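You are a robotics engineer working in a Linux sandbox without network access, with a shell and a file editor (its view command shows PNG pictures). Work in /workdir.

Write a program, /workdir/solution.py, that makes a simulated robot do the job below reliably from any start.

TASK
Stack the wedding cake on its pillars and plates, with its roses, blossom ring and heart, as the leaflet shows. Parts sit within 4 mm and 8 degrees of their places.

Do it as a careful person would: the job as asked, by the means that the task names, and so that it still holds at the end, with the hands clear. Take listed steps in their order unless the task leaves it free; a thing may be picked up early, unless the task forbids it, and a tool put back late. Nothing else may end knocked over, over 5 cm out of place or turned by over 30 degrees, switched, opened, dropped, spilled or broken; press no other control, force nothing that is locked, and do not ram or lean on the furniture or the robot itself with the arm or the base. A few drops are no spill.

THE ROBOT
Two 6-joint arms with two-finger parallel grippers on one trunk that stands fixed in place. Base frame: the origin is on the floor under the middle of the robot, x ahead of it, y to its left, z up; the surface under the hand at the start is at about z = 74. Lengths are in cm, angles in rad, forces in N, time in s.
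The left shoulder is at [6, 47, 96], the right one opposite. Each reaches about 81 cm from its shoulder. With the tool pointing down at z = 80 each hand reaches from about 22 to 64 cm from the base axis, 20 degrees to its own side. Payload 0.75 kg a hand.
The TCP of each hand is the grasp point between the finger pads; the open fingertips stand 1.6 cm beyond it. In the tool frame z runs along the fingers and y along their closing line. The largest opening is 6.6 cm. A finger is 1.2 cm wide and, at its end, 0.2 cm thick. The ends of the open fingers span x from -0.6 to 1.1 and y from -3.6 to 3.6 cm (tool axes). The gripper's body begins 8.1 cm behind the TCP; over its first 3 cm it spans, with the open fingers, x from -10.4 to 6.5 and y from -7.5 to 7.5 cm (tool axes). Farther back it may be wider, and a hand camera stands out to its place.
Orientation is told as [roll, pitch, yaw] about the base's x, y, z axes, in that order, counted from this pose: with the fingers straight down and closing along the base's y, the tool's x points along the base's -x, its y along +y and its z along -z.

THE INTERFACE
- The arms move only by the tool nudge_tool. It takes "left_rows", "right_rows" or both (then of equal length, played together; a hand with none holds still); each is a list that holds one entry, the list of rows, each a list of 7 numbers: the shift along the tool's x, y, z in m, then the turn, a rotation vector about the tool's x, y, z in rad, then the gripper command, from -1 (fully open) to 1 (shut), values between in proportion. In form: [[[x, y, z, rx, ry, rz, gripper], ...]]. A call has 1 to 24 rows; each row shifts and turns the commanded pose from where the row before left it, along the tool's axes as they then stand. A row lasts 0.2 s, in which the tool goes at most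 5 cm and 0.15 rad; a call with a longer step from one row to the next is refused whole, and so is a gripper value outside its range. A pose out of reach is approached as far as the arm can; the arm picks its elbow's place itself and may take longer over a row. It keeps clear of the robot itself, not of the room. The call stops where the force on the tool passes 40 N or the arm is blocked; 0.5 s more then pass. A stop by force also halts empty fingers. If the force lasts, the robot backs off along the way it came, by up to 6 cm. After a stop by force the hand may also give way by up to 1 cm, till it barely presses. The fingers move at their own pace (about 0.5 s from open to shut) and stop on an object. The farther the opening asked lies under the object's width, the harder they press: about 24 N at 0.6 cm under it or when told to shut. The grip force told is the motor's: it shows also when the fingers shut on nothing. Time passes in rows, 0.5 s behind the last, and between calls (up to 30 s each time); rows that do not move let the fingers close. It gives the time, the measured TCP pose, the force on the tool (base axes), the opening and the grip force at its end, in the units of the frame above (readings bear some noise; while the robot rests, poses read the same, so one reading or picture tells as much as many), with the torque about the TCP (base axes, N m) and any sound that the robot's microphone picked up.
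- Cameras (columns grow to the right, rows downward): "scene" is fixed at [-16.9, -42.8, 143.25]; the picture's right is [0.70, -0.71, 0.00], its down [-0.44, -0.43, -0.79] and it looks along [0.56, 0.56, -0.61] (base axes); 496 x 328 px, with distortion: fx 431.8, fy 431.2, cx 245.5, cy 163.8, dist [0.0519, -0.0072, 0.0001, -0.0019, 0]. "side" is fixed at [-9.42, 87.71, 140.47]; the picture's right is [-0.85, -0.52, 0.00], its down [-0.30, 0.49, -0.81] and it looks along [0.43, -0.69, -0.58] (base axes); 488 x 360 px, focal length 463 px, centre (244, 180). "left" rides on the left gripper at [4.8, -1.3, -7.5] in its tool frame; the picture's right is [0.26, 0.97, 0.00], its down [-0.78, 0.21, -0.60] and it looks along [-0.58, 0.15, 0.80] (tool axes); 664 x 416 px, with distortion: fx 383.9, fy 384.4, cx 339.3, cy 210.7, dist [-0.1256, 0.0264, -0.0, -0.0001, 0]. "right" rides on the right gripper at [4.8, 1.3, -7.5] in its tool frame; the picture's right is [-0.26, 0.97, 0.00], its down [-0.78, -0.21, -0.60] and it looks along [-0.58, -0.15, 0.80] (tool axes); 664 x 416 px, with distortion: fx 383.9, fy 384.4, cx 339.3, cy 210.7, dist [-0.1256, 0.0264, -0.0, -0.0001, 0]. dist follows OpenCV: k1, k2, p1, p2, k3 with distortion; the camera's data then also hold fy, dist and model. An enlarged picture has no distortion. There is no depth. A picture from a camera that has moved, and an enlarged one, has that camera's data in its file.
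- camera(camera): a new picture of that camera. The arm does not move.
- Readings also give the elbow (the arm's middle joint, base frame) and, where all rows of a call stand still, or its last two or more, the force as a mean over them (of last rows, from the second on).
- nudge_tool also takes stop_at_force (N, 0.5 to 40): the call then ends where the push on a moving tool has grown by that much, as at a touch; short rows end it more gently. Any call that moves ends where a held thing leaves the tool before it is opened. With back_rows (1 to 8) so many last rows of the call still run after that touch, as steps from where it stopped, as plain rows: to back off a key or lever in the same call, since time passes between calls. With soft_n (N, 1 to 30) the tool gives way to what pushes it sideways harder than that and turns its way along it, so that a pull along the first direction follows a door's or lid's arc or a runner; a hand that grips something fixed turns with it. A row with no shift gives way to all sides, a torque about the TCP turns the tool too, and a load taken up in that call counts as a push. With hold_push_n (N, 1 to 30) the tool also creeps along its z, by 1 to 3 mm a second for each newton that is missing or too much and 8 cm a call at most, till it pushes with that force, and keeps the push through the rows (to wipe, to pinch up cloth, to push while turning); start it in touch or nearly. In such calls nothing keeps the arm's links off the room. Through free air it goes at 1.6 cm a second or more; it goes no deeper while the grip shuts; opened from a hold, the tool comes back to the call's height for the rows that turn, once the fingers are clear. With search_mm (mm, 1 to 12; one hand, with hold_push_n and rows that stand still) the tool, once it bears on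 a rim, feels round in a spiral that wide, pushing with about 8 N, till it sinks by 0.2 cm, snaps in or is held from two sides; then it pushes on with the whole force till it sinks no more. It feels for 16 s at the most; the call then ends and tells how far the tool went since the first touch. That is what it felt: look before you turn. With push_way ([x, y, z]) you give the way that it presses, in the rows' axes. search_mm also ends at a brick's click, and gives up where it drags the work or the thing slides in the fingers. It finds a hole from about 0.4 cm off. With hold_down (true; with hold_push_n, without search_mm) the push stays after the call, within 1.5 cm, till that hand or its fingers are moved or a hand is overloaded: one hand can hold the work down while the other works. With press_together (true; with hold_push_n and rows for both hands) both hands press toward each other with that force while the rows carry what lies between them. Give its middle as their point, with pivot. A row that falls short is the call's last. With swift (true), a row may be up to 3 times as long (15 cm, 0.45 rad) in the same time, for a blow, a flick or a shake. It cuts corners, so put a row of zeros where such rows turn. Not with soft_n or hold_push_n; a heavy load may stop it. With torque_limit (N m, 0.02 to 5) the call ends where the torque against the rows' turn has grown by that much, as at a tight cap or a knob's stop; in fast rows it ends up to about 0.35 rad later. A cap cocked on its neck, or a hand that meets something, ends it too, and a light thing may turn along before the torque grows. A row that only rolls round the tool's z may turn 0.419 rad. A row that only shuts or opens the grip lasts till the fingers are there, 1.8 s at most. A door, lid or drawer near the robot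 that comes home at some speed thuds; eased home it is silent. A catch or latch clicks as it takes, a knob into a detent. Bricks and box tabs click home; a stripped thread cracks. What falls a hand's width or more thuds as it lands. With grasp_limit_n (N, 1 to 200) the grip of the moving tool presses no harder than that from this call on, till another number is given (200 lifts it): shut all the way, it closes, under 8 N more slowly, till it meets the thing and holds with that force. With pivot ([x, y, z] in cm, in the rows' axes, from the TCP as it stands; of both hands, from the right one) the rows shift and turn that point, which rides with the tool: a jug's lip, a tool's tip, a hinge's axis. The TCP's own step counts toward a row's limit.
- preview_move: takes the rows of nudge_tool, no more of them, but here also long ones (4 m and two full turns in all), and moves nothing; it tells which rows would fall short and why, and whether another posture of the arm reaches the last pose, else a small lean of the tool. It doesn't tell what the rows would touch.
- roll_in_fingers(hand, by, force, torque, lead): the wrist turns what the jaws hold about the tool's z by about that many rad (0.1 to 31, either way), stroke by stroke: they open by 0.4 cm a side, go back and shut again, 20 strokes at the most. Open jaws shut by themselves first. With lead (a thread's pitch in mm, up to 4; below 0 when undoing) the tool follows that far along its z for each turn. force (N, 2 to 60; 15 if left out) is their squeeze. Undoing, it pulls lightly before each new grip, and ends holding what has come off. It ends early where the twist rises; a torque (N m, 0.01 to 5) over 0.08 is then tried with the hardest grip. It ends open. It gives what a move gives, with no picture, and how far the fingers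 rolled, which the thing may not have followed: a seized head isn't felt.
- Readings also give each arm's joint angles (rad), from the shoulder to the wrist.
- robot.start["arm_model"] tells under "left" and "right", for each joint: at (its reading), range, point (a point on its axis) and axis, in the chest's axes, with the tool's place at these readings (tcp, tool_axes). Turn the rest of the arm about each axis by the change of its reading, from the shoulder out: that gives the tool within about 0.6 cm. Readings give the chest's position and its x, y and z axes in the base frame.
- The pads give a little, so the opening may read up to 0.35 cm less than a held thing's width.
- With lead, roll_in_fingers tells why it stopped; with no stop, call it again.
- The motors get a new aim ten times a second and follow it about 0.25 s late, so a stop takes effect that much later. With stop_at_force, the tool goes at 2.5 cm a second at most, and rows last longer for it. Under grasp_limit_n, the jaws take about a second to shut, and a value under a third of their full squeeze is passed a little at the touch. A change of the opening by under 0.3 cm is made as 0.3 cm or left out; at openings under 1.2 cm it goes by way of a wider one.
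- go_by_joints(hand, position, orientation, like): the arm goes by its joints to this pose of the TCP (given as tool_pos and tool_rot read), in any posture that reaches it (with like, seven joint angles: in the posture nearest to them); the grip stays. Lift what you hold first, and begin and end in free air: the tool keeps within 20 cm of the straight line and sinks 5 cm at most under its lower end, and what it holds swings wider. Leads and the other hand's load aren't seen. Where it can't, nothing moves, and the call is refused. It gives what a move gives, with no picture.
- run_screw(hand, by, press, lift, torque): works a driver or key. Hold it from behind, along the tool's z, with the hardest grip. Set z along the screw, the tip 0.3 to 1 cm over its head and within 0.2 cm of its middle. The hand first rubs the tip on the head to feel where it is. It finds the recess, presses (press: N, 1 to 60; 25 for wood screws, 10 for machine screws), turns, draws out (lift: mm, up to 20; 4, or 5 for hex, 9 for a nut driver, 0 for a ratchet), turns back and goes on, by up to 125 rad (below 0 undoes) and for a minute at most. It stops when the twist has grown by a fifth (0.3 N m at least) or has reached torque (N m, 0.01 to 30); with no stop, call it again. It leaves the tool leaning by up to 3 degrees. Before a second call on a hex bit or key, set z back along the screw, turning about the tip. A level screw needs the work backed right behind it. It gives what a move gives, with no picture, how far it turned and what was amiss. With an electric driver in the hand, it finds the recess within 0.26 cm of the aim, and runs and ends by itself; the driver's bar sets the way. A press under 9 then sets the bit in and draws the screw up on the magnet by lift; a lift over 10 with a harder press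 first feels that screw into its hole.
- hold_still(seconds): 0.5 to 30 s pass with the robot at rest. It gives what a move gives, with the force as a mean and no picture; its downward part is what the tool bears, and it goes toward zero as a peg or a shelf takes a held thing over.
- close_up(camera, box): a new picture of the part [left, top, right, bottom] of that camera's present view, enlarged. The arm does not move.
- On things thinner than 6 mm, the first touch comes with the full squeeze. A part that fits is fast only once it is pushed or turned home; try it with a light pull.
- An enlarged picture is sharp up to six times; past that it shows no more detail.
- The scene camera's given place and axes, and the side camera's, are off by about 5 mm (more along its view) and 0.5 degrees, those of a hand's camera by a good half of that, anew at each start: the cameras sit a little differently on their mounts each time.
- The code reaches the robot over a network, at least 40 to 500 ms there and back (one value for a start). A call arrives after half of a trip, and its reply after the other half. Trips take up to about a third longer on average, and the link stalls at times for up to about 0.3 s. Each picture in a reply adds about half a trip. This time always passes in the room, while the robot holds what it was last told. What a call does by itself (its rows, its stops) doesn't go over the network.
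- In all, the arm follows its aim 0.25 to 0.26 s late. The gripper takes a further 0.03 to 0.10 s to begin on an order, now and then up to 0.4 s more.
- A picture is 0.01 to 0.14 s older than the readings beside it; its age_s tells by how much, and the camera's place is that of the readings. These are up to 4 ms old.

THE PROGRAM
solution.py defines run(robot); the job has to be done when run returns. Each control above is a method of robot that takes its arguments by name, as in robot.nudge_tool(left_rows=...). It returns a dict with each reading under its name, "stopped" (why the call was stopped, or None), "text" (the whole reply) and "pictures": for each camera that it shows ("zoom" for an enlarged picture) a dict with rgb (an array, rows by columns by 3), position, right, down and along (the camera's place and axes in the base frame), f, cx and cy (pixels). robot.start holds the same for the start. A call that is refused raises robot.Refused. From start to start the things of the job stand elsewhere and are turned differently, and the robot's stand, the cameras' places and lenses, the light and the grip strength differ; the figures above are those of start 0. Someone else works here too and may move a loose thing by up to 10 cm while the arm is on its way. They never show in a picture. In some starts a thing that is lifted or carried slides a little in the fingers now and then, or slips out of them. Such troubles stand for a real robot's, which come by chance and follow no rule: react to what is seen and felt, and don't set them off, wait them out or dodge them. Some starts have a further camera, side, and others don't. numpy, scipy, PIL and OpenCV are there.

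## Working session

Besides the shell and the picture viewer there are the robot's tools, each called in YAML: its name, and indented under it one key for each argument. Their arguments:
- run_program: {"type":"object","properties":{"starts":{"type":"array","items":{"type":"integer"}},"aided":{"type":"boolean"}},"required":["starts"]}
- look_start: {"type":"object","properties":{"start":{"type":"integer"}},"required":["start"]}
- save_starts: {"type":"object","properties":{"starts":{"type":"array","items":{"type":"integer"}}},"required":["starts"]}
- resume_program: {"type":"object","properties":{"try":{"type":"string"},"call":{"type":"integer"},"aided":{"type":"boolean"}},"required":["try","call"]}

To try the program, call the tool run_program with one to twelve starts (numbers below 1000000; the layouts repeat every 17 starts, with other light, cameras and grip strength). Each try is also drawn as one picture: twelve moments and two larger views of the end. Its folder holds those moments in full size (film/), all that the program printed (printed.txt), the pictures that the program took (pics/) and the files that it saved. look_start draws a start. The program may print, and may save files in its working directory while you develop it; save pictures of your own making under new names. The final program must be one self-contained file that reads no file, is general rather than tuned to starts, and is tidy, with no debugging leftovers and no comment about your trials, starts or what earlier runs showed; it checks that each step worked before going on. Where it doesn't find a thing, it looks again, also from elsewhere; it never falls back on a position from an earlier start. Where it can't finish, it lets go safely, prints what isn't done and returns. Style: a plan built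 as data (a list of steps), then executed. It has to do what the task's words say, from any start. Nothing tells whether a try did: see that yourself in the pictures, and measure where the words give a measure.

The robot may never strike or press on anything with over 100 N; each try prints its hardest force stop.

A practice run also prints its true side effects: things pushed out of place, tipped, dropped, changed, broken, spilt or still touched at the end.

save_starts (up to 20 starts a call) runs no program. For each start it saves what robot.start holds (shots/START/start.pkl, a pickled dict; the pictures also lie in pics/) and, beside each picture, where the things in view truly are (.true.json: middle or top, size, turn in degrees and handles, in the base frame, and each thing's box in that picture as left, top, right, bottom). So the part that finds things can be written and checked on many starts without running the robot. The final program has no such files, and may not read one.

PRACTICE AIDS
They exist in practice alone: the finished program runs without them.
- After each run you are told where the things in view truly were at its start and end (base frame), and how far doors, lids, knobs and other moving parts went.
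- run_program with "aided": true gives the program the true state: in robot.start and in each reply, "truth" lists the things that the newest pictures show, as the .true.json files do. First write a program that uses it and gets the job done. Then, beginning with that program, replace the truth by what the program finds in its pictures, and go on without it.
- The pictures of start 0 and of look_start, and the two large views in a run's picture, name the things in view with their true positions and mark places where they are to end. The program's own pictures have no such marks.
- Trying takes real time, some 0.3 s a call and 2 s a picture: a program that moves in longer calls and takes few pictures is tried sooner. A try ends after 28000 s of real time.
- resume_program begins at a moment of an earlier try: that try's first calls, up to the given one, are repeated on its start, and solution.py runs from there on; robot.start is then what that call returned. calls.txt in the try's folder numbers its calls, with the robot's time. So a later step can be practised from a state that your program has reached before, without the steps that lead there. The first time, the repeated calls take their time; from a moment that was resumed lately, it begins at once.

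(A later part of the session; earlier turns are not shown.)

```bash
cd /workdir; cat src/e_room.py src/f_arm.py
```

```text
# ---------------------------------------------------------------- clearance, routes and viewpoints

def skin(solid, step):
    """Points all over a solid that is lofted between two four-cornered rings."""
    def shares(one, two):
        return np.linspace(0, 1, int(np.ceil(np.linalg.norm(two - one, axis=-1).max() / step)) + 1)

    low, high = solid.rings
    points = []
    for share in shares(low, high):
        a, b, c, d = low + share * (high - low)
        u, v = shares(a, b)[:, None, None], shares(a, d)[:, None]
        sheet = (1 - v) * (a + u * (b - a)) + v * (d + u * (c - d))
        points += [sheet.reshape(-1, 3)] if share in (0, 1) else [sheet[0], sheet[-1], sheet[1:-1, 0], sheet[1:-1, -1]]
    return np.vstack(points)


def gripper_skin():
    """Rows of: a point of the shut gripper, how it moves with the opening, and the room that it wants."""
    blade, knuckle, heel = SHAPES["finger+"].solids
    finger_points = np.vstack([skin(blade, 0.7), knuckle.rings[:, ::2].reshape(-1, 3), skin(heel, 1.7)])
    body = np.vstack([skin(solid, 2.3) for solid in SHAPES["hand"].solids])
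    points = np.vstack([finger_points, finger_points * [1, -1, 1], body])
    travel = np.r_[np.full(len(finger_points), 0.5), np.full(len(finger_points), -0.5), np.zeros(len(body))]
    return np.c_[points, travel, 0.5 * ramp(points[:, 2], 0, -9)]


GRIPPER_SKIN = gripper_skin()
FAR = 2.5


def arm_points(hand, tools):
    """The elbow and the wrist for these tool poses."""
    q = np.nan_to_num(joints_for(hand, tools))
    elbow = SHOULDER[hand] + about(2, -SIDE[hand] * q[..., 0]) @ about(1, q[..., 1]) @ UPPER_ARM
    return elbow, tools[..., :3, 3] - WRIST_TO_TCP * tools[..., :3, 2]


def gripper_bodies(tool, opening):
    return [(SHAPES["hand"], tool), *((finger.shape, tool @ finger.pose) for finger in fingers_of(None, opening))]


def arm_bodies(hand, tool, opening):
    elbow, wrist = arm_points(hand, tool)
    return [*gripper_bodies(tool, opening), (SHAPES["link"], pointing(elbow, wrist - elbow)),
            (SHAPES["link"], pointing(SHOULDER[hand], elbow - SHOULDER[hand]))]


class Room:
    """The table, the robot's stand and some bodies, each given as a shape and its pose."""

    def __init__(self, bodies):
        self.bodies = []
        for shape, pose in [(SHAPES["stand"], frame()), *bodies]:
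            corners = carry(pose, shape.corners)
            self.bodies.append((shape, inverse(pose), corners.min(0), corners.max(0)))

    def gaps(self, points, far=FAR):
        x, y, z = columns = np.ascontiguousarray(points.reshape(-1, 3).T, np.float32)
        gaps = np.minimum(z - TABLE, far)
        least, most = columns.min(1) - far, columns.max(1) + far
        for shape, back, low, high in self.bodies:
            if (low < most).all() and (high > least).all():
                low, high = np.float32(low - far), np.float32(high + far)
                near = np.flatnonzero((z < high[2]) & (z > low[2]) & (x > low[0]) & (x < high[0])
                                      & (y > low[1]) & (y < high[1]))
                if len(near):
                    gaps[near] = np.minimum(gaps[near], shape.distance(carry(back, columns[:, near].T), far))
        return gaps.reshape(points.shape[:-1])

    def clearance(self, hand, tools, opening, load=None):
        """The room to spare around an arm, and what it holds, at each of these tool poses."""
        points = GRIPPER_SKIN[:, :3] + np.outer(GRIPPER_SKIN[:, 3], [0, opening, 0])
        spare = (self.gaps(carry(tools, points), FAR + 0.5) - GRIPPER_SKIN[:, 4]).min(-1)
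        elbow, wrist = arm_points(hand, tools)
        forearm = wrist[..., None, :] + np.linspace(0, 1, 7)[:, None] * (elbow - wrist)[..., None, :]
        spare = np.minimum(spare, self.gaps(forearm, FAR + 4).min(-1) - 4)
        if load is not None:
            spare = np.minimum(spare, self.gaps(carry(tools @ load.pose, load.shape.skin)).min(-1))
        return spare

    def in_sight(self, eyes, points):
        """Whether each point can be seen from each eye."""
        towards = eyes[:, None] - points
        reach = np.minimum(0.35 * np.arange(1, 17) ** 1.45, np.linalg.norm(towards, axis=-1, keepdims=True) - 3)
        return self.gaps(points[:, None] + unit(towards)[..., None, :] * reach[..., None], 0.1).min(-1) > 0


def awkwardness(q):
    """Zero for an easy posture, growing toward the joints' limits and the arm's singular postures."""
    spare = np.minimum(q - JOINT_LOW, JOINT_HIGH - q).min(-1)
    spare = np.minimum.reduce([spare - 0.08, q[..., 2] - 0.5, q[..., 4] - 0.22])
    return np.where(spare > 0, ramp(spare, 0.35, 0) ** 2, np.inf)


def first_fit(costs, test, batch=24, most=720):
    """The index with the least cost after adding test(indices), which is slow and never below zero."""
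    order = np.argsort(costs)[:min(most, np.isfinite(costs).sum())]
    best, least = None, np.inf
    for start in range(0, len(order), batch):
        some = order[start:start + batch]
        if costs[some[0]] >= least:
            break
        total = costs[some] + test(some)
        if total.min() < least:
            best, least = some[total.argmin()], total.min()
    return best, least


def gazes(arm, target, distances, elevations, rolls=(0.0, 0.7, -0.7, np.pi), aims=(0.3, 0.6), headings=24):
    """Tool poses from which the hand's camera looks at the target."""
    heading, distance, elevation, roll, aim = (grid.ravel() for grid in np.meshgrid(
        np.arange(headings) * 2 * np.pi / headings, distances, np.radians(elevations), rolls, aims))
    sight = tool_turn(heading, np.pi / 2 - elevation, roll)
    turn = sight @ about(1, aim)
    tools = frame(target - sight[:, :, 2] * distance[:, None] - turn @ arm.calibration.mount()[:3, 3], turn)
    return tools[np.isfinite(awkwardness(arm.calibration.joints(tools)))]


def sight_lines(arm, tools, points):
    """For each tool pose and point, the direction toward it over the distance; zero where the camera misses it."""
    cameras = tools @ arm.calibration.mount()
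    local = carry(inverse(cameras), points)
    u, v = (local[..., k] / local[..., 2].clip(1e-3) for k in (0, 1))
    column, row = (np.round((flat + 1) * 20).astype(int).clip(0, 40) for flat in (u, v))
    towards = points - cameras[:, None, :3, 3]
    return towards / (towards ** 2).sum(-1, keepdims=True) * arm.field_of_view()[row, column][..., None]


def insight(lines):
    """What sight lines tell about where their points are, as information matrices."""
    return (lines ** 2).sum(-1)[..., None, None] * np.eye(3) - lines[..., :, None] * lines[..., None, :]


def best_gaze(arm, room, screens, tools, points, known, travel=0.03):
    """The tool pose, free in the room, that past the screens adds most to what is known of the points; and that."""
    def gain(lines):
        squares = (np.swapaxes(lines, 0, 1) @ axes) ** 2
        grown = sizes[:, None] + squares.sum(-1, keepdims=True)
        return np.log((grown / sizes[:, None]).prod(-1) * (1 - (squares / grown).sum(-1))).mean(0)

    def test(some):
        open_lines = lines[some] * screens.in_sight(carry(tools[some], eye[None])[:, 0], points)[..., None]
        spare = room.clearance(arm.hand, tools[some], arm.opening)
        return np.where(spare > 1.8, gains[some] - gain(open_lines), np.inf)

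    eye, q = arm.calibration.mount()[:3, 3], arm.calibration.joints(tools)
    (sizes, axes), lines = np.linalg.eigh(known), sight_lines(arm, tools, points)
    gains = gain(lines)
    effort = travel * (abs(q - arm.q) * [3, 3, 2, 1, 1, 1]).max(1) + 0.1 * awkwardness(q)
    best, _ = first_fit(effort - gains, test)
    if best is None:
        return None, 0.0
    return tools[best], insight(lines[best] * screens.in_sight(carry(tools[best], eye)[None], points)[0][:, None])


def leg(arm, start, end, straight):
    """Closely spaced joint readings from one posture to another, by the joints or along a line."""
    one, two = arm.calibration.tool(start), arm.calibration.tool(end)
    twist = twist_between(one, two)
    count = int(max(np.linalg.norm(twist[:3]) / 1.5, abs(end - start).max() / 0.06)) + 1
    shares = np.arange(1, count + 1)[:, None] / count
    if not straight:
        return start + shares * (end - start)
    path = np.array([arm.calibration.joints(twisted(one, share * twist)) for share in shares[:-1]] + [end])
    smooth = abs(np.diff(np.vstack([start, path]), axis=0)).max() < 0.25
    return path if smooth and np.isfinite(awkwardness(path[:-1])).all() else None


def paced(path, speed):
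    """Every so many readings of a path, starting and ending gently."""
    count = int(np.ceil(len(path) / speed)) + 2
    steps = np.minimum(np.arange(1, count + 1), np.arange(count, 0, -1)).clip(None, 2.5)
    marks = np.cumsum(steps) / steps.sum() * len(path) - 1
    return np.array([np.interp(marks, np.arange(len(path)), angles) for angles in path.T]).T


def find_route(arm, room, goal):
    """A clear way to these joint readings, as a list of readings, or None. What is held stays level if it can."""
    def raised(tool):
        inward = unit((SHOULDER[arm.hand] - tool[:3, 3]) * [1, 1, 0])
        vias = [arm.calibration.joints(shifted(tool, up * UP + back * inward))
                for up, back in ((3, 0), (7, 0), (6, 5), (13, 0), (12, 8), (20, 4), (20, 14), (3, 12), (28, 10))]
        return [via for via in vias if np.isfinite(awkwardness(via))]

    def passable(one, two, straight):
        key = (one.tobytes(), two.tobytes(), straight)
        if key not in tried:
            path = tried[key] = leg(arm, one, two, straight)
            if path is not None:
                tools = np.array([arm.calibration.tool(q) for q in path])
                away = np.linalg.norm(tools[:, None, :3, 3] - ends[:, :3, 3], axis=-1)
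                wanted = (at_ends - 0.15 + 0.25 * (away - 1).clip(0)).min(1).clip(None, 1.7)
                if (room.clearance(arm.hand, tools, arm.opening, arm.held) < wanted).any():
                    tried[key] = None
        return tried[key]

    ends = np.array([arm.tool(), arm.calibration.tool(goal)])
    at_ends, tried = room.clearance(arm.hand, ends, arm.opening, arm.held), {}
    ways = [[arm.q, *first, *between, *last, goal] for first in [[]] + [[via] for via in raised(ends[0])]
            for last in [[]] + [[via] for via in raised(ends[1])] for between in ([], [arm.rest()])]
    ways.sort(key=lambda way: (abs(np.diff(way, axis=0)) * [3, 3, 2, 1, 1, 1]).max(1).sum() + 0.05 * len(way))
    for straight in (True, False) if arm.held else (False,):
        for way in ways:
            if all(passable(one, two, straight) is not None for one, two in zip(way, way[1:])):
                return np.vstack([passable(one, two, straight) for one, two in zip(way, way[1:])])
    return None


# ---------------------------------------------------------------- an arm

class Trouble(Exception):
    """A step did not go as planned."""


class Lost(Trouble):
    """A part is not where it was believed to be; it was last known at this place."""

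    def __init__(self, part, place):
        super().__init__(f"a part ({part.kind}) is not where it should be")
        self.part, self.place = part, place


def white_balance(rgb):
    colours = cv2.blur(rgb, (5, 5)).reshape(-1, 3).astype(float)
    colours = colours[colours.max(1) < 245]
    white = colours[colours.min(1) >= np.percentile(colours.min(1), 92)].mean(0)
    return white.mean() / white


class Arm:
    """Moves an arm by its joint readings, making up for the play that friction leaves in the joints."""

    def __init__(self, robot, hand):
        self.robot, self.hand = robot, hand
        self.lens = robot.start["pictures"][hand]
        self.calibration = Calibration(hand, inverse(read_pose(robot.start, hand)) @ camera_pose(self.lens))
        self.other = self.balance = None
        self.grip, self.held = -1.0, None
        self.read(robot.start)
        self.command, self.bias, self.slack = self.q, np.zeros(6), Slack()

    def read(self, reply):
        self.q = joints_for(self.hand, read_pose(reply, self.hand))
        self.opening = reply[self.hand + "_gripper_width"]

    def tool(self):
        return self.posture().tool()

    def joints(self, tool):
        """The joint readings for a tool pose near the present one."""
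        return self.calibration.joints(twisted(tool, -self.slack.twist))

    def rest(self):
        return np.array([-0.15, -0.2, 1.75, 0.0, 1.35, 0.0])

    def posture(self):
        return Posture(self.calibration, self.q, self.opening, self.slack)

    def field_of_view(self):
        """Which directions the camera sees past the fingers, on a grid of slopes from -1 to 1."""
        u, v = np.meshgrid(*[np.linspace(-1, 1, 41)] * 2)
        mount = self.calibration.mount()
        points = carry(mount, 20 * np.c_[u.ravel(), v.ravel(), np.ones(u.size)])
        free = (abs(u) < 0.88) & (abs(v) < 0.55)
        for finger in fingers_of(self.hand, self.opening):
            back = inverse(finger.pose)
            free &= ~finger.shape.hides(carry(back, mount[:3, 3]), carry(back, points), 0.3).reshape(u.shape)
        return free

    def play(self, q):
        """How far each joint's command leads it while it turns backward, and while it turns forward."""
        load = abs(self.calibration.loads(q).sum(1))
        return np.radians([[-0.1, -0.15 - 0.16 * load[1], -0.25, 0, -0.15, 0], [0.1, 0.55, 0.3, 0, 0.1, 0]])

    def rows_between(self, one, two):
        move = inverse(one) @ two
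        turn = Rotation.from_matrix(move[:3, :3]).as_rotvec()
        count = int(max(np.linalg.norm(move[:3, 3]) / 4.8, np.linalg.norm(turn) / 0.145)) + 1
        return [[*(Rotation.from_rotvec(-turn * k / count).apply(move[:3, 3]) / count / 100), *(turn / count), self.grip]
                for k in range(count)]

    def send(self, rows, **options):
        rows = np.array(rows, float).tolist()
        for start in range(0, len(rows), 24):
            reply = self.robot.nudge_tool(**{self.hand + "_rows": [rows[start:start + 24]]}, **options)
            self.read(reply)
            self.other.read(reply)
            if reply["stopped"]:
                self.command = self.q
                self.read(self.robot.hold_still(seconds=1.0))
            if self.held and self.opening < 0.25:
                self.command = self.q if start + 24 < len(rows) else self.command
                raise Lost(self.held, carry(self.tool(), PAD))
            if reply["stopped"]:
                raise Trouble(f"the {self.hand} arm was stopped: {reply['stopped']}")

    def follow(self, path, learn=0.0):
        """Passes through these joint readings, a row each, and learns this share of what it misses at the end."""
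        if not np.isfinite(path).all():
            raise Trouble(f"the {self.hand} arm does not reach")
        rows, previous, pose = [], self.q, chain(self.hand, self.command)[0]
        lag = self.command - self.bias - self.q
        for q in path:
            lag = lag + 0.85 * (abs(q - previous) > 0.0006) * (np.where(q < previous, *self.play(q)) - lag)
            previous, before, pose = q, pose, chain(self.hand, q + lag + self.bias)[0]
            rows += self.rows_between(before, pose)
        self.command = previous + lag + self.bias
        self.send(rows + [[0] * 6 + [self.grip]] * 2)
        self.bias = self.bias + learn * (previous - self.q)

    def loosen(self, distance):
        """Allows for the calibration's error changing over a short move."""
        self.slack = Slack(0.05 + 0.02 * distance, 0.002 + 0.0005 * distance, self.slack.twist)

    def glide(self, tool, step=0.7, learn=0.0):
        """Goes a short way along a line."""
        start, twist = self.tool(), twist_between(self.tool(), tool)
        distance = np.linalg.norm(twist[:3]) + 5 * np.linalg.norm(twist[3:])
        self.loosen(distance)
        shares = np.linspace(0, 1, int(distance / step) + 2)[1:]
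        self.follow([self.joints(twisted(start, share * twist)) for share in shares], learn)

    def settle(self, tool, point, way, tolerance=0.07):
        """Comes to a pose along the way, and again till friction leaves this point of the tool near enough."""
        if apart(self.tool(), tool) > 1.3:
            self.glide(shifted(tool, -0.8 * way), step=0.5)
        self.loosen(0.5)
        for _ in range(4):
            self.follow([self.joints(shifted(tool, -back * way)) for back in (0.6, 0.85, 0.6, 0.35, 0.15, 0)], learn=0.7)
            miss = carry(self.tool(), point) - carry(tool, point)
            if np.linalg.norm(miss - 0.7 * (miss @ way) * way) < tolerance:
                break

    def set_opening(self, opening, force=200):
        self.grip = float(np.clip(1 - 2 * opening / WIDE_OPEN, -1, 1))
        self.send([[0] * 6 + [self.grip]] * 2, grasp_limit_n=force)

    def frame_around(self, centre, radius):
        """The box of the camera's picture that holds this ball."""
        height, width = self.lens["rgb"].shape[:2]
        local = carry(inverse(self.tool() @ self.calibration.mount()), centre)
        flat = local[:2] / max(local[2], 1.0)
        bend = 1 + self.lens["dist"][0] * (flat @ flat) + self.lens["dist"][1] * (flat @ flat) ** 2
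        share = np.clip(2 * radius * self.lens["f"] / max(local[2], 1.0) / height, 0.2, 1)
        half = share * np.array([width, height]) / 2
        middle = np.clip(flat * bend * self.lens["f"] + [self.lens["cx"], self.lens["cy"]], half, [width, height] - half)
        return np.round(np.r_[middle - half, middle + half]).astype(int).tolist()
```

```bash
cd /workdir; cat src/g_find.py src/h_bench.py
```

```text
# ---------------------------------------------------------------- finding things

CAKE_MARKS = np.vstack([[0, 0, 7.5], ring_at(CUPS, 7.1), ring_at(PEGS["bottom"], 7.0)])


def blobs(mask):
    _, _, stats, centres = cv2.connectedComponentsWithStats(
        cv2.morphologyEx(np.uint8(mask), cv2.MORPH_CLOSE, np.ones((3, 3))))
    return centres[(stats[:, 4] > 20) & (stats[:, 4] < 1500) & (stats[:, 2:4].max(1) < 60)]


def spot_cake(view):
    """Finds the bottom tier by its green sockets and gold pegs: its pose, the marks seen and their pixels."""
    hue, tint = hue_and_tint(view.image)
    lit = view.image[..., 1] > 45
    sockets = blobs(lit & (abs(hue + 125) < 27) & (tint > 0.22))
    pixels = np.vstack([sockets, blobs(lit & (abs(hue + 62) < 25) & (tint > 0.4))])
    rays = view.rays(pixels)
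    spots = (view.eye + rays * (TABLE + 7.2 - view.eye[2]) / rays[:, 2:].clip(None, -0.1))[:, :2]
    unlike = (np.arange(9)[:, None] < 5) != (np.arange(len(spots)) < len(sockets))
    best, most = None, 4.6
    for centre in spots[:len(sockets)]:
        for arm in spots[:len(sockets)] - centre:
            size, angle = np.linalg.norm(arm) / CUPS[0, 0], np.arctan2(arm[1], arm[0])
            if 0.75 < size < 1.3:
                pose = standing([*centre, TABLE], wrapped(angle, np.pi / 2))
                misses = np.linalg.norm(carry(pose, size * CAKE_MARKS)[:, None, :2] - spots, axis=-1) + 9 * unlike
                merit, seen = np.exp(-(misses.min(1) / 1.2) ** 2).sum(), misses.min(1) < 1.5
                if merit > most:
                    best, most = (pose, CAKE_MARKS[seen], pixels[misses.argmin(1)[seen]]), merit
    return best


def calibrate_on_marks(sightings, cake):
    """Roughly fits an arm's calibration and the cake's place to the marks seen in some views."""
    first = sightings[0][0]
    calibration, start = first.postures[first.hand].calibration, cake.pose
    scale = np.r_[Calibration.SPREAD, (0.1, 0.1, 0.01) if cake.seen else (2, 2, 0.1)]

    def misses(x):
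        calibration.values = x[:16] * scale[:16]
        cake.pose = standing(start[:3, 3] + [*(x * scale)[16:18], 0], yaw_of(start) + x[18] * scale[18])
        rows = [x]
        for view, points, pixels in sightings:
            view.refresh()
            miss = (view.project(carry(cake.pose, points))[0] - pixels).ravel() / 2.5
            rows.append(miss / (1 + miss ** 2 / 9) ** 0.25)
        return np.concatenate(rows)

    misses(least_squares(misses, np.r_[calibration.values / scale[:16], 0, 0, 0], ftol=1e-3).x)


def paint_layers(view, shrink):
    """For each paint but the dark one, how well each pixel of the shrunk picture suits it."""
    image = np.float32(cv2.resize(view.image, tuple(view.size // shrink), interpolation=cv2.INTER_AREA))
    (hue, tint), brightness = hue_and_tint(image), image.mean(-1)
    light = brightness / np.percentile(brightness, 90)

    def near(middle, width):
        return ramp(abs(hue - middle), width + 8, width)

    rosy = near(18, 17) * ramp(tint, 0.35, 0.55) * ramp(image[..., 0], 15, 25)
    return np.array([ramp(tint, 0.5 - 0.13 * near(-40, 20), 0.22) * ramp(light, 0.3, 0.45),
                     near(-116, 24) * ramp(tint, 0.15, 0.3) * ramp(light, 0.1, 0.2),
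                     near(-62, 11) * ramp(tint, 0.45, 0.7) * ramp(light, 0.13, 0.22),
                     rosy * ramp(image[..., 1], 12, 26), rosy * ramp(image[..., 1], 38, 22),
                     near(83, 9) * ramp(tint, 0.35, 0.55)])


class Volume:
    """How well each cell of a box suits each paint in all the views that show it."""

    def __init__(self, views, low, high, cell, known):
        self.low, self.cell = np.array(low, float), cell
        nx, ny, nz = self.size = np.ceil((np.array(high) - low) / cell).astype(int) + 1
        sources = []
        for view in views:
            mask, paints = view.open_pixels(3), paint_layers(view, 3)
            for thing in known:
                for solid in thing.shape.solids:
                    view.blot(paints[PAINTS.index("gold")] if solid.paint == "gold" else mask, thing.pose, solid, 3)
            lens = np.diag([*(view.size // 3 / view.size), 1]) @ np.array(
                [[view.focal, 0, view.centre[0] - 1], [0, view.focal, view.centre[1] - 1], [0, 0, 1]])
            layers = np.float32(np.dstack([*(np.log(0.12 + 0.88 * paints) * mask), mask]))
            sources.append((layers, lens @ view.camera[:3, :3].T, self.low - view.eye))
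        self.cells = np.zeros((nz, nx, ny, 6), np.uint8)
        for level in range(nz):
            total = np.tile(np.float32([-1.0] * 6 + [0.5]), (nx, ny, 1))
            for layers, lens, corner in sources:
                mapping = lens @ np.c_[[0, cell, 0], [cell, 0, 0], corner + level * cell * UP]
                total += cv2.warpPerspective(layers, mapping, (ny, nx), flags=cv2.INTER_LINEAR | cv2.WARP_INVERSE_MAP)
            self.cells[level] = 255 * np.exp(total[..., :6] / total[..., 6:])

    def at(self, points, paints):
        x, y, z = (((points[..., k] - self.low[k]) / self.cell + 0.5).astype(int).clip(0, self.size[k] - 1)
                   for k in range(3))
        return self.cells[z, x, y, paints] / np.float32(255)


def turns(tilts, count, span=2 * np.pi, first=0.0, spin=0.0):
    return [about(2, first + span * k / count) @ about(1, np.radians(tilt)) @ about(2, spin)
            for tilt in tilts for k in range(count)]


UPRIGHT, ASKEW = [np.eye(3)], turns([0], 13, 0.65, -0.3)
PILLAR_RESTS = [UPRIGHT, turns([90], 18, np.pi), turns([78, 66], 24), turns([52, 35], 16)]
ROSE_RESTS = [UPRIGHT, turns([56], 16), turns([110], 12), turns([180], 1)]
RESTS = {"long": PILLAR_RESTS, "short": PILLAR_RESTS, "pink": ROSE_RESTS, "red": ROSE_RESTS,
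         "ring": [UPRIGHT], "heart": [turns([0], 16, np.pi), turns([95], 24, spin=np.pi / 2)],
         "middle": [UPRIGHT], "top": [UPRIGHT], "large": [UPRIGHT], "small": [UPRIGHT],
         "left tray": [ASKEW], "right tray": [ASKEW], "leaflet": [ASKEW]}
LARGE, SMALL = ("middle", "top", "large", "small"), ("ring", "red", "pink", "heart", "long", "short")
PARTS = (*LARGE, "ring", "heart", *["red"] * 2, *["pink", "long", "short"] * 4)
USUAL = {  # the edge score and the colour merit of a true find, and how far the edges are trusted
    "middle": (0.68, 0.45, 0.8), "top": (0.58, 0.5, 0.8), "large": (0.58, 0.4, 0.8), "small": (0.6, 0.4, 0.8),
    "ring": (0.6, 0.4, 0.7), "red": (0.25, 0.36, 0.4), "pink": (0.22, 0.38, 0.4), "heart": (0.34, 0.18, 0.85),
    "long": (0.6, 0.4, 0.85), "short": (0.62, 0.4, 0.85)}
PLAIN_COLOUR = {"ring": lathe([(1.45, 1.25), (1.45, 1.45)], "green"),
                **{kind: Shape([SHAPES[kind].solids[0],
                                lathe([(radius, ICING[kind] - 0.3), (radius, ICING[kind] - 0.1)], "white", step=0.6)])
                   for kind, radius in (("middle", 5.7), ("top", 3.7))}}


def template(kind, turn, top):
    """Points just inside and just outside the sides of a shape that is turned so, their paints and weights.

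    They are counted from the shape's lowest point, which is given too.
    """
    shape = SHAPES[kind]
    edges, corners = PLAIN_COLOUR.get(kind, shape).edges, shape.corners @ turn.T
    foot = corners[corners[:, 2] < corners[:, 2].min() + 0.05].mean(0)
    points, outward = edges[:, :3] @ turn.T - foot, unit(edges[:, 6:9] + edges[:, 9:12]) @ turn.T * [1, 1, 0]
    keep = np.flatnonzero((np.linalg.norm(outward, axis=1) > 0.6) & (points[:, 2] < top))
    keep = keep[np.unique(np.c_[np.round(points[keep] / (0.3 + 0.1 * shape.radius)), edges[keep, 13]],
                          axis=0, return_index=True)[1]]
    points, outward, paints = points[keep], unit(outward[keep]), edges[keep, 13].astype(int)
    weights = np.bincount(paints)[paints] ** -0.4
    depth = np.where(np.bincount(paints)[paints] > len(paints) / 3, 0.45, 0.25)[:, None]
    return points - depth * outward, points + 0.6 * outward, paints, weights / weights.sum(), foot


def proposals(volume, kind, floor, count):
    """The likeliest resting poses of this kind of thing, each with its merit."""
    shape, found = SHAPES[kind], []
    stride = 1 if shape.radius < 9 else 2
    x, y = np.meshgrid(*(volume.low[k] + volume.cell * np.arange(0, volume.size[k], stride) for k in (0, 1)))
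    ground = np.c_[x.ravel(), y.ravel(), floor(np.c_[x.ravel(), y.ravel()])]
    for family in RESTS[kind]:
        merits, poses = [], []
        for turn in family:
            inner, outer, paints, weights, foot = template(kind, turn, volume.size[2] * volume.cell)
            main = np.flatnonzero(paints == np.bincount(paints).argmax())
            feet = ground
            for probe in np.array_split(main[np.linspace(0, len(main) - 1, 7).astype(int)], [2]):
                feet = feet[volume.at(feet[:, None] + inner[probe], paints[probe]).mean(1) > 0.22]
            merits.append((volume.at(feet[:, None] + inner, paints) - 0.8 * volume.at(feet[:, None] + outer, paints))
                          @ weights)
            best = np.argsort(-merits[-1])[:60 * count]
            merits[-1] = merits[-1][best]
            poses.append(frame(feet[best] - foot, turn))
        merits, poses = np.concatenate(merits), np.concatenate(poses)
        middles = carry(poses, shape.centre)
        for _ in range(count):
            if len(merits) and merits.max() > 0.08:
                best = merits.argmax()
                found.append((merits[best], poses[best]))
                merits[np.linalg.norm(middles - middles[best], axis=1) < 0.5 * shape.radius] = 0
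    return found


def floor_under(things):
    """A function that gives the height of the table, or of the tray or cake on it, at level places."""
    def floor(places):
        heights = np.full(len(places), TABLE)
        for thing in things:
            local = carry(inverse(thing.pose), np.c_[places, np.zeros(len(places))])[:, :2]
            if "tray" in thing.kind:
                heights[(abs(local) < TRAY_HALF).all(1)] = TRAY_TOP
            elif thing.kind == "bottom":
                for radius, top in ((11.2, 1.0), (8.8, ICING["bottom"])):
                    heights[np.linalg.norm(local, axis=1) < radius] = TABLE + top
        return heights

    return floor


def views_of(thing, views, scene, count):
    """The views that show most of a thing."""
    shown = np.array([(line.weights * line.scale).sum() for line in (view.outline(thing, scene) for view in views)])
    return [views[k] for k in np.argsort(-shown)[:count] if shown[k] > 0]


def resting(thing, floor):
    """Sets what is expected of a thing that rests about where it was seen: level on the floor, if it nearly is."""
    x, y, z = thing.place
    height = floor(thing.place[None, :2])[0]
    if lean_of(thing.pose) < 0.06 and abs(z - height) < 0.35:
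        return thing.expect(spread([0.6, 0.6, 0.04], [0.01, 0.01, 0.3]), standing([x, y, height], yaw_of(thing.pose)))
    return thing.expect(spread([0.6, 0.6, 0.4], 0.2))


def overlap(one, two):
    """How deep two things reach into each other."""
    between = np.linalg.norm(one.middle - two.middle)
    if between > one.shape.radius + two.shape.radius:
        return 0.0
    depths = [-a.shape.distance(carry(inverse(a.pose) @ b.pose, np.vstack([b.shape.skin, b.shape.centres])), 0.1).min()
              for a, b in ((one, two), (two, one))]
    return max(2.2 - between, *depths)


def turn_to_fit(views, thing, scene, count):
    """Tries a thing with a square pattern at so many turns about its axis, and keeps the one that fits best."""
    guesses = thing.pose @ standing((0, 0, 0), wrapped(np.arange(count) * np.pi / 2 / count, np.pi / 2))
    fit_from(guesses, views, thing, scene, spread(0.3, 0.1), reach=(0.4, 0.2, 0.12))


def candidates(volume, views, known, kind, count):
    """Things of this kind where the colours suggest them, fitted to the pictures' edges."""
    found = []
    for merit, pose in proposals(volume, kind, floor_under(known), count):
        level = lean_of(pose) < 0.01 and kind not in LARGE
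        thing = Thing(kind, pose).expect(spread([0.6, 0.6, 0.15], [0.02, 0.02, 0.3]) if level else spread(0.5, 0.15))
        if any(overlap(thing, other) > 0.9 for other in known):
            continue
        some = views_of(thing, views, known, 8)
        if len(some) > 1:
            fit(some, [thing], known, [thing], reach=(0.9, 0.5, 0.3) if kind in LARGE else (0.5, 0.3, 0.2, 0.12), steady=True)
            if kind in LARGE and thing.score > 0.15:
                turn_to_fit(some, thing, known, 1 if kind == "top" else 7)
            thing.merit = merit * min(len(some) / 5, 1)
            found.append(thing)
    return found


def likeness(thing):
    """About 1 for a thing whose edges and colours are there, and less for one that only seems so."""
    score, merit, trust = USUAL[thing.kind]
    return (thing.score / score) ** trust * min(thing.merit / merit, 1.2) ** (1.1 - trust)


def shows(views, part, scene):
    """Whether a part that has just been fitted to these views is really there."""
    return part.score > 0.6 * USUAL[part.kind][0] and colour_share(views, part, scene) > 0.38


def find_parts(views, known, wanted, box, least):
    """Finds what it can of the wanted kinds of parts in a box, the large ones first; and the near misses."""
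    found, doubtful, wanted = [], [], list(wanted)
    for kinds, extra, needed in ((LARGE, 2, 0.8), (LARGE, 4, least), (SMALL, 2, 0.85), (SMALL, 5, least)):
        kinds, scene = [kind for kind in kinds if kind in wanted], known + found
        if kinds:
            volume = Volume(views, *box, 0.3, [thing for thing in scene if "tray" not in thing.kind])
            pool = [t for kind in kinds for t in candidates(volume, views, scene, kind, wanted.count(kind) + extra)]
            for thing in sorted(pool, key=likeness, reverse=True):
                if thing.kind in wanted and all(overlap(thing, other) < 0.6 for other in found):
                    if likeness(thing) > needed:
                        found.append(thing)
                        wanted.remove(thing.kind)
                    elif likeness(thing) > 0.35 and all(overlap(thing, other) < 0.3 for other in doubtful):
                        doubtful.append(thing)
    return found, [thing for thing in doubtful if thing.kind in wanted][:len(wanted) + 1]


# ---------------------------------------------------------------- the robot and what it knows

LOW_THINGS = blocks((18, 90, -70, 90, TABLE, TABLE + 9.5))


class Bench:
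    """Both arms, the things that have been found, and the ways to look at them."""

    def __init__(self, robot):
        self.robot = robot
        self.arms = {hand: Arm(robot, hand) for hand in HANDS}
        for hand, arm in self.arms.items():
            arm.other = self.arms[OTHER[hand]]
        self.things, self.cake, self.doubt = [], None, (0.12, 0.003)
        self.unknown, self.searched = [(LOW_THINGS, frame())], []

    def room(self, arm, without=(), alone=False, seen=False):
        """What this arm has to keep clear of; alone leaves out the other arm, seen what has not been looked at."""
        other = arm.other
        bodies = [(thing.shape, thing.pose) for thing in self.things if not thing.holder and thing not in without]
        if not alone:
            bodies += arm_bodies(other.hand, other.tool(), other.opening)
            bodies += [(other.held.shape, other.tool() @ other.held.pose)] if other.held else []
        return Room(bodies if seen else bodies + self.unknown)

    def travel(self, arm, goal, without=()):
        """Goes to these joint readings; the other arm makes way if it has to and is free."""
        other, room = arm.other, self.room(arm, without)
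        gaps = [space.clearance(arm.hand, arm.calibration.tool(goal)[None], arm.opening, arm.held)[0]
                for space in (room, self.room(arm, without, alone=True))]
        path = find_route(arm, room, goal) if gaps[0] > min(gaps[1] - 0.01, 1.5) else None
        if path is None and not other.held and abs(other.q - other.rest()).max() > 0.1:
            self.travel(other, other.rest())
            path = find_route(arm, self.room(arm, without), goal)
        if path is None:
            raise Trouble(f"the {arm.hand} arm has no clear way")
        arm.slack = Slack(*self.doubt)
        arm.follow(paced(path, 1.3 if arm.held else 2.2), learn=0.4)

    def look(self, arm, centre=None, radius=None):
        """A picture from this hand, enlarged around the centre if one is given."""
        whole = [0, 0, *arm.lens["rgb"].shape[1::-1]]
        reply = self.robot.close_up(camera=arm.hand, box=whole if centre is None else arm.frame_around(centre, radius))
        picture = reply["pictures"]["zoom"]
        arm.q = joints_for(arm.hand, camera_pose(picture) @ inverse(arm.calibration.given_mount))
        balance = white_balance(picture["rgb"]) if arm.balance is None else arm.balance
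        return View(arm.hand, picture, {hand: each.posture() for hand, each in self.arms.items()}, balance)

    def look_from(self, arm, tool, centre=None, radius=None):
        self.travel(arm, arm.calibration.joints(tool))
        return self.look(arm, centre, radius)

    def find_cake(self):
        for hand, x, y in (("left", 27, 12), ("right", 27, -2), ("left", 23, 26), ("left", 34, 8), ("right", 25, -20)):
            found = spot_cake(self.look_from(self.arms[hand], frame([x, y, 105], tool_turn(0, 0.05))))
            if found:
                self.cake = Thing("bottom", found[0]).expect(spread([3, 3, 0.01], [0.001, 0.001, 0.1]))
                self.things.append(self.cake)
                behind = shifted(standing(self.cake.place), [11, 0, 0])
                self.unknown += [(SHAPES["leaflet"], shifted(behind, [0, y, 0])) for y in (-18, 10)]
                return
        raise Trouble("the bottom tier was not found")

    def calibrate(self, arm, count=5):
        """Looks at the bottom tier from the postures that tell most about this arm's errors."""
        room, top = self.room(arm, alone=True), self.cake.place + 6.5 * UP
        tools = gazes(arm, top, (22, 27), (42, 58, 75), aims=(0.35, 0.5))
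        tools = tools[(sight_lines(arm, tools, carry(self.cake.pose, CAKE_MARKS)).any(-1).sum(1) == 9)]
        tools = tools[::len(tools) // 150 + 1]
        tools = tools[room.clearance(arm.hand, tools, arm.opening) > 2.2]
        postures = arm.calibration.joints(tools)
        slopes = np.array([np.c_[sum(arm.calibration.sensitivity(q)), np.eye(6)[:, [0, 1, 5]]] for q in postures])
        infos = np.swapaxes(slopes, 1, 2) @ Slack().info @ slopes
        known, sightings = np.diag(np.r_[Calibration.SPREAD, 3, 3, 0.1] ** -2.0), []
        merits = -awkwardness(postures)
        for _ in range(min(2 * count, len(tools))):
            best = (merits + np.linalg.slogdet(known + infos)[1] - 0.25 * abs(postures - arm.q).max(1)).argmax()
            merits[best] = -np.inf
            view = self.look_from(arm, tools[best])
            found = spot_cake(view)
            if found and np.linalg.norm(found[0][:3, 3] - self.cake.place) < 9:
                arm.balance = view.balance if arm.balance is None else arm.balance
                known, sightings = known + infos[best], sightings + [(view, *found[1:])]
            if len(sightings) == count:
                break
        if len(sightings) < 3:
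            raise Trouble(f"the {arm.hand} hand's camera does not find the bottom tier")
        views = [view for view, *_ in sightings]
        calibrate_on_marks(sightings, self.cake)
        fit(views, [self.cake], loose=[] if self.cake.seen else [self.cake], calibrate=True, slide=0.9,
            reach=(0.4, 0.3, 0.2))
        return views

    def scan(self, arm, points, count, earlier=(), distances=(24, 30)):
        """Pictures that, with the earlier ones, show these points from several sides."""
        aims = points[np.linspace(0, len(points) - 1, min(len(points), 9)).astype(int)]
        tools = np.vstack([gazes(arm, aim, distances, (55, 75), headings=10, aims=(0.3, 0.5)) for aim in aims])
        tools = tools[::len(tools) // 900 + 1]
        room, screens = self.room(arm, alone=True), self.room(arm, alone=True, seen=True)
        known, views = np.tile(np.eye(3) / 60 ** 2, (len(points), 1, 1)), []
        for view in earlier:
            shown = view.inside(*view.project(points)) & ~view.hidden(points, self.things)
            known += insight(unit(points - view.eye) / 30 * shown[:, None])
        for _ in range(count if len(tools) else 0):
            tool, learnt = best_gaze(arm, room, screens, tools, points, known, travel=0.01)
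            if tool is not None:
                views.append(self.look_from(arm, tool))
                known, tools = known + learnt, tools[np.linalg.norm(tools - tool, axis=(1, 2)) > 3]
        return views

    def ground(self, hand):
        """Points over the part of the table where this arm's parts may be."""
        x, y = (grid.ravel() for grid in np.meshgrid(np.arange(-17, 21, 3.3), np.arange(0, 50, 3.3)))
        points = self.cake.place + np.c_[x, SIDE[hand] * y, np.full(len(x), 2.0)]
        return points[(np.hypot(x, y) > 12) & (points[:, 0] > 19.5) & ((x < 14) | (y > 16))]

    def table_box(self, height):
        x, y, _ = self.cake.place
        return [18.5, y - 56, TABLE + 0.2], [x + 24, y + 58, TABLE + height]

    def find_furniture(self, views):
        """Finds the trays and the leaflet."""
        volume = Volume(views, *self.table_box(1.2), 0.4, [self.cake])
        for kind, side in (("left tray", 1), ("right tray", -1), ("leaflet", 0)):
            found = proposals(volume, kind, floor_under([]), 2 if side else 1)
            found = [pose for _, pose in found if side * (pose[1, 3] - self.cake.place[1]) >= 0]
            if not found:
                raise Trouble(f"the {kind} was not found")
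            self.things.append(Thing(kind, found[0]).expect(spread([1, 1, 0.01], [0.001, 0.001, 0.06])))
        fit(views, self.things[-1:], self.things, self.things[-1:], reach=(0.8, 0.5, 0.3), steady=True)
        fit(views, self.things[:-1], self.things, self.things[:-1], reach=(0.8, 0.5, 0.3, 0.2, 0.12), calibrate=True)

    def missing(self):
        kinds = list(PARTS)
        for thing in self.things:
            if thing.kind in kinds:
                kinds.remove(thing.kind)
        return kinds

    def nearest_arm(self, place):
        return min(self.arms.values(), key=lambda arm: np.linalg.norm(place - SHOULDER[arm.hand]))

    def gather(self, views, box, grounds):
        """Finds the missing parts in the views, and adds closer views and ones from elsewhere as long as it has to."""
        for least in (0.78, 0.7, 0.55):
            found, doubtful = find_parts(views, self.things, self.missing(), box, least)
            self.things += found
            if not self.missing() or least < 0.6:
                return
            for thing in doubtful:
                points = thing.middle + ring_at(circle(1.2, 4), 1.2)
                views += self.scan(self.nearest_arm(thing.place), points, 3, distances=(17, 21))
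            for hand, points in grounds.items() if len(doubtful) < len(self.missing()) or least < 0.75 else ():
                views += self.scan(self.arms[hand], points, 3, views, distances=(20, 26))

    def survey(self):
        """Calibrates the arms and finds everything on the table."""
        self.find_cake()
        views = []
        for hand, arm in self.arms.items():
            views += self.calibrate(arm)
            views += self.scan(arm, self.ground(hand), 8)
        self.find_furniture(views)
        self.unknown = self.unknown[:1]
        self.gather(views, self.table_box(7.2), {hand: self.ground(hand) for hand in HANDS})
        landmarks = [thing for thing in self.things if thing.kind not in ("leaflet", "pink", "red", "heart")]
        for thing in landmarks:
            if thing.kind in PARTS:
                resting(thing, floor_under(self.things))
        fit(views, landmarks, self.things, landmarks, reach=(0.25, 0.15, 0.1), calibrate=True)
        self.unknown, self.doubt = [], (0.25, 0.007)

    def recheck(self, views):
        """Sets the views right by the things that they show, and forgets the loose parts that are not there."""
        anchors = [thing for thing in self.things if thing.kind not in ("leaflet", "pink", "red", "heart")]
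        fit(views, anchors, self.things, reach=(0.6, 0.35, 0.2, 0.12))
        for part in [thing for thing in self.things if thing.kind in PARTS and not thing.seat]:
            some = views_of(part, views, self.things, 6)
            if sum(view.inside(*view.project(part.middle), 40) for view in some) > 2:
                fit(some, [part], self.things, [resting(part, floor_under(self.things))], steady=True)
                if not shows(some, part, self.things):
                    self.things.remove(part)

    def look_around(self, place):
        """Finds the missing parts near this place or, failing that, anywhere on the table."""
        self.unknown, views = [(LOW_THINGS, frame())], []
        points = place * [1, 1, 0] + np.vstack([ring_at(circle(radius, count), 0.0) for radius, count in ((3, 5), (7, 10), (11, 14))])
        points[:, 2] = floor_under(self.things)(points[:, :2]) + 1.5
        low, high = self.table_box(7.2)
        near = np.maximum(low, place - [14, 14, 99]), np.minimum(high, place + [14, 14, 99])
        for grounds, box, count in (({self.nearest_arm(place).hand: points[points[:, 0] > 19.5]}, near, 7),
                                    ({hand: self.ground(hand) for hand in HANDS}, (low, high), 6)):
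            for hand, ground in grounds.items():
                views += self.scan(self.arms[hand], ground, count, views)
            self.recheck(views)
            self.gather(views, box, grounds)
            if not self.missing():
                break
        self.unknown = []
```

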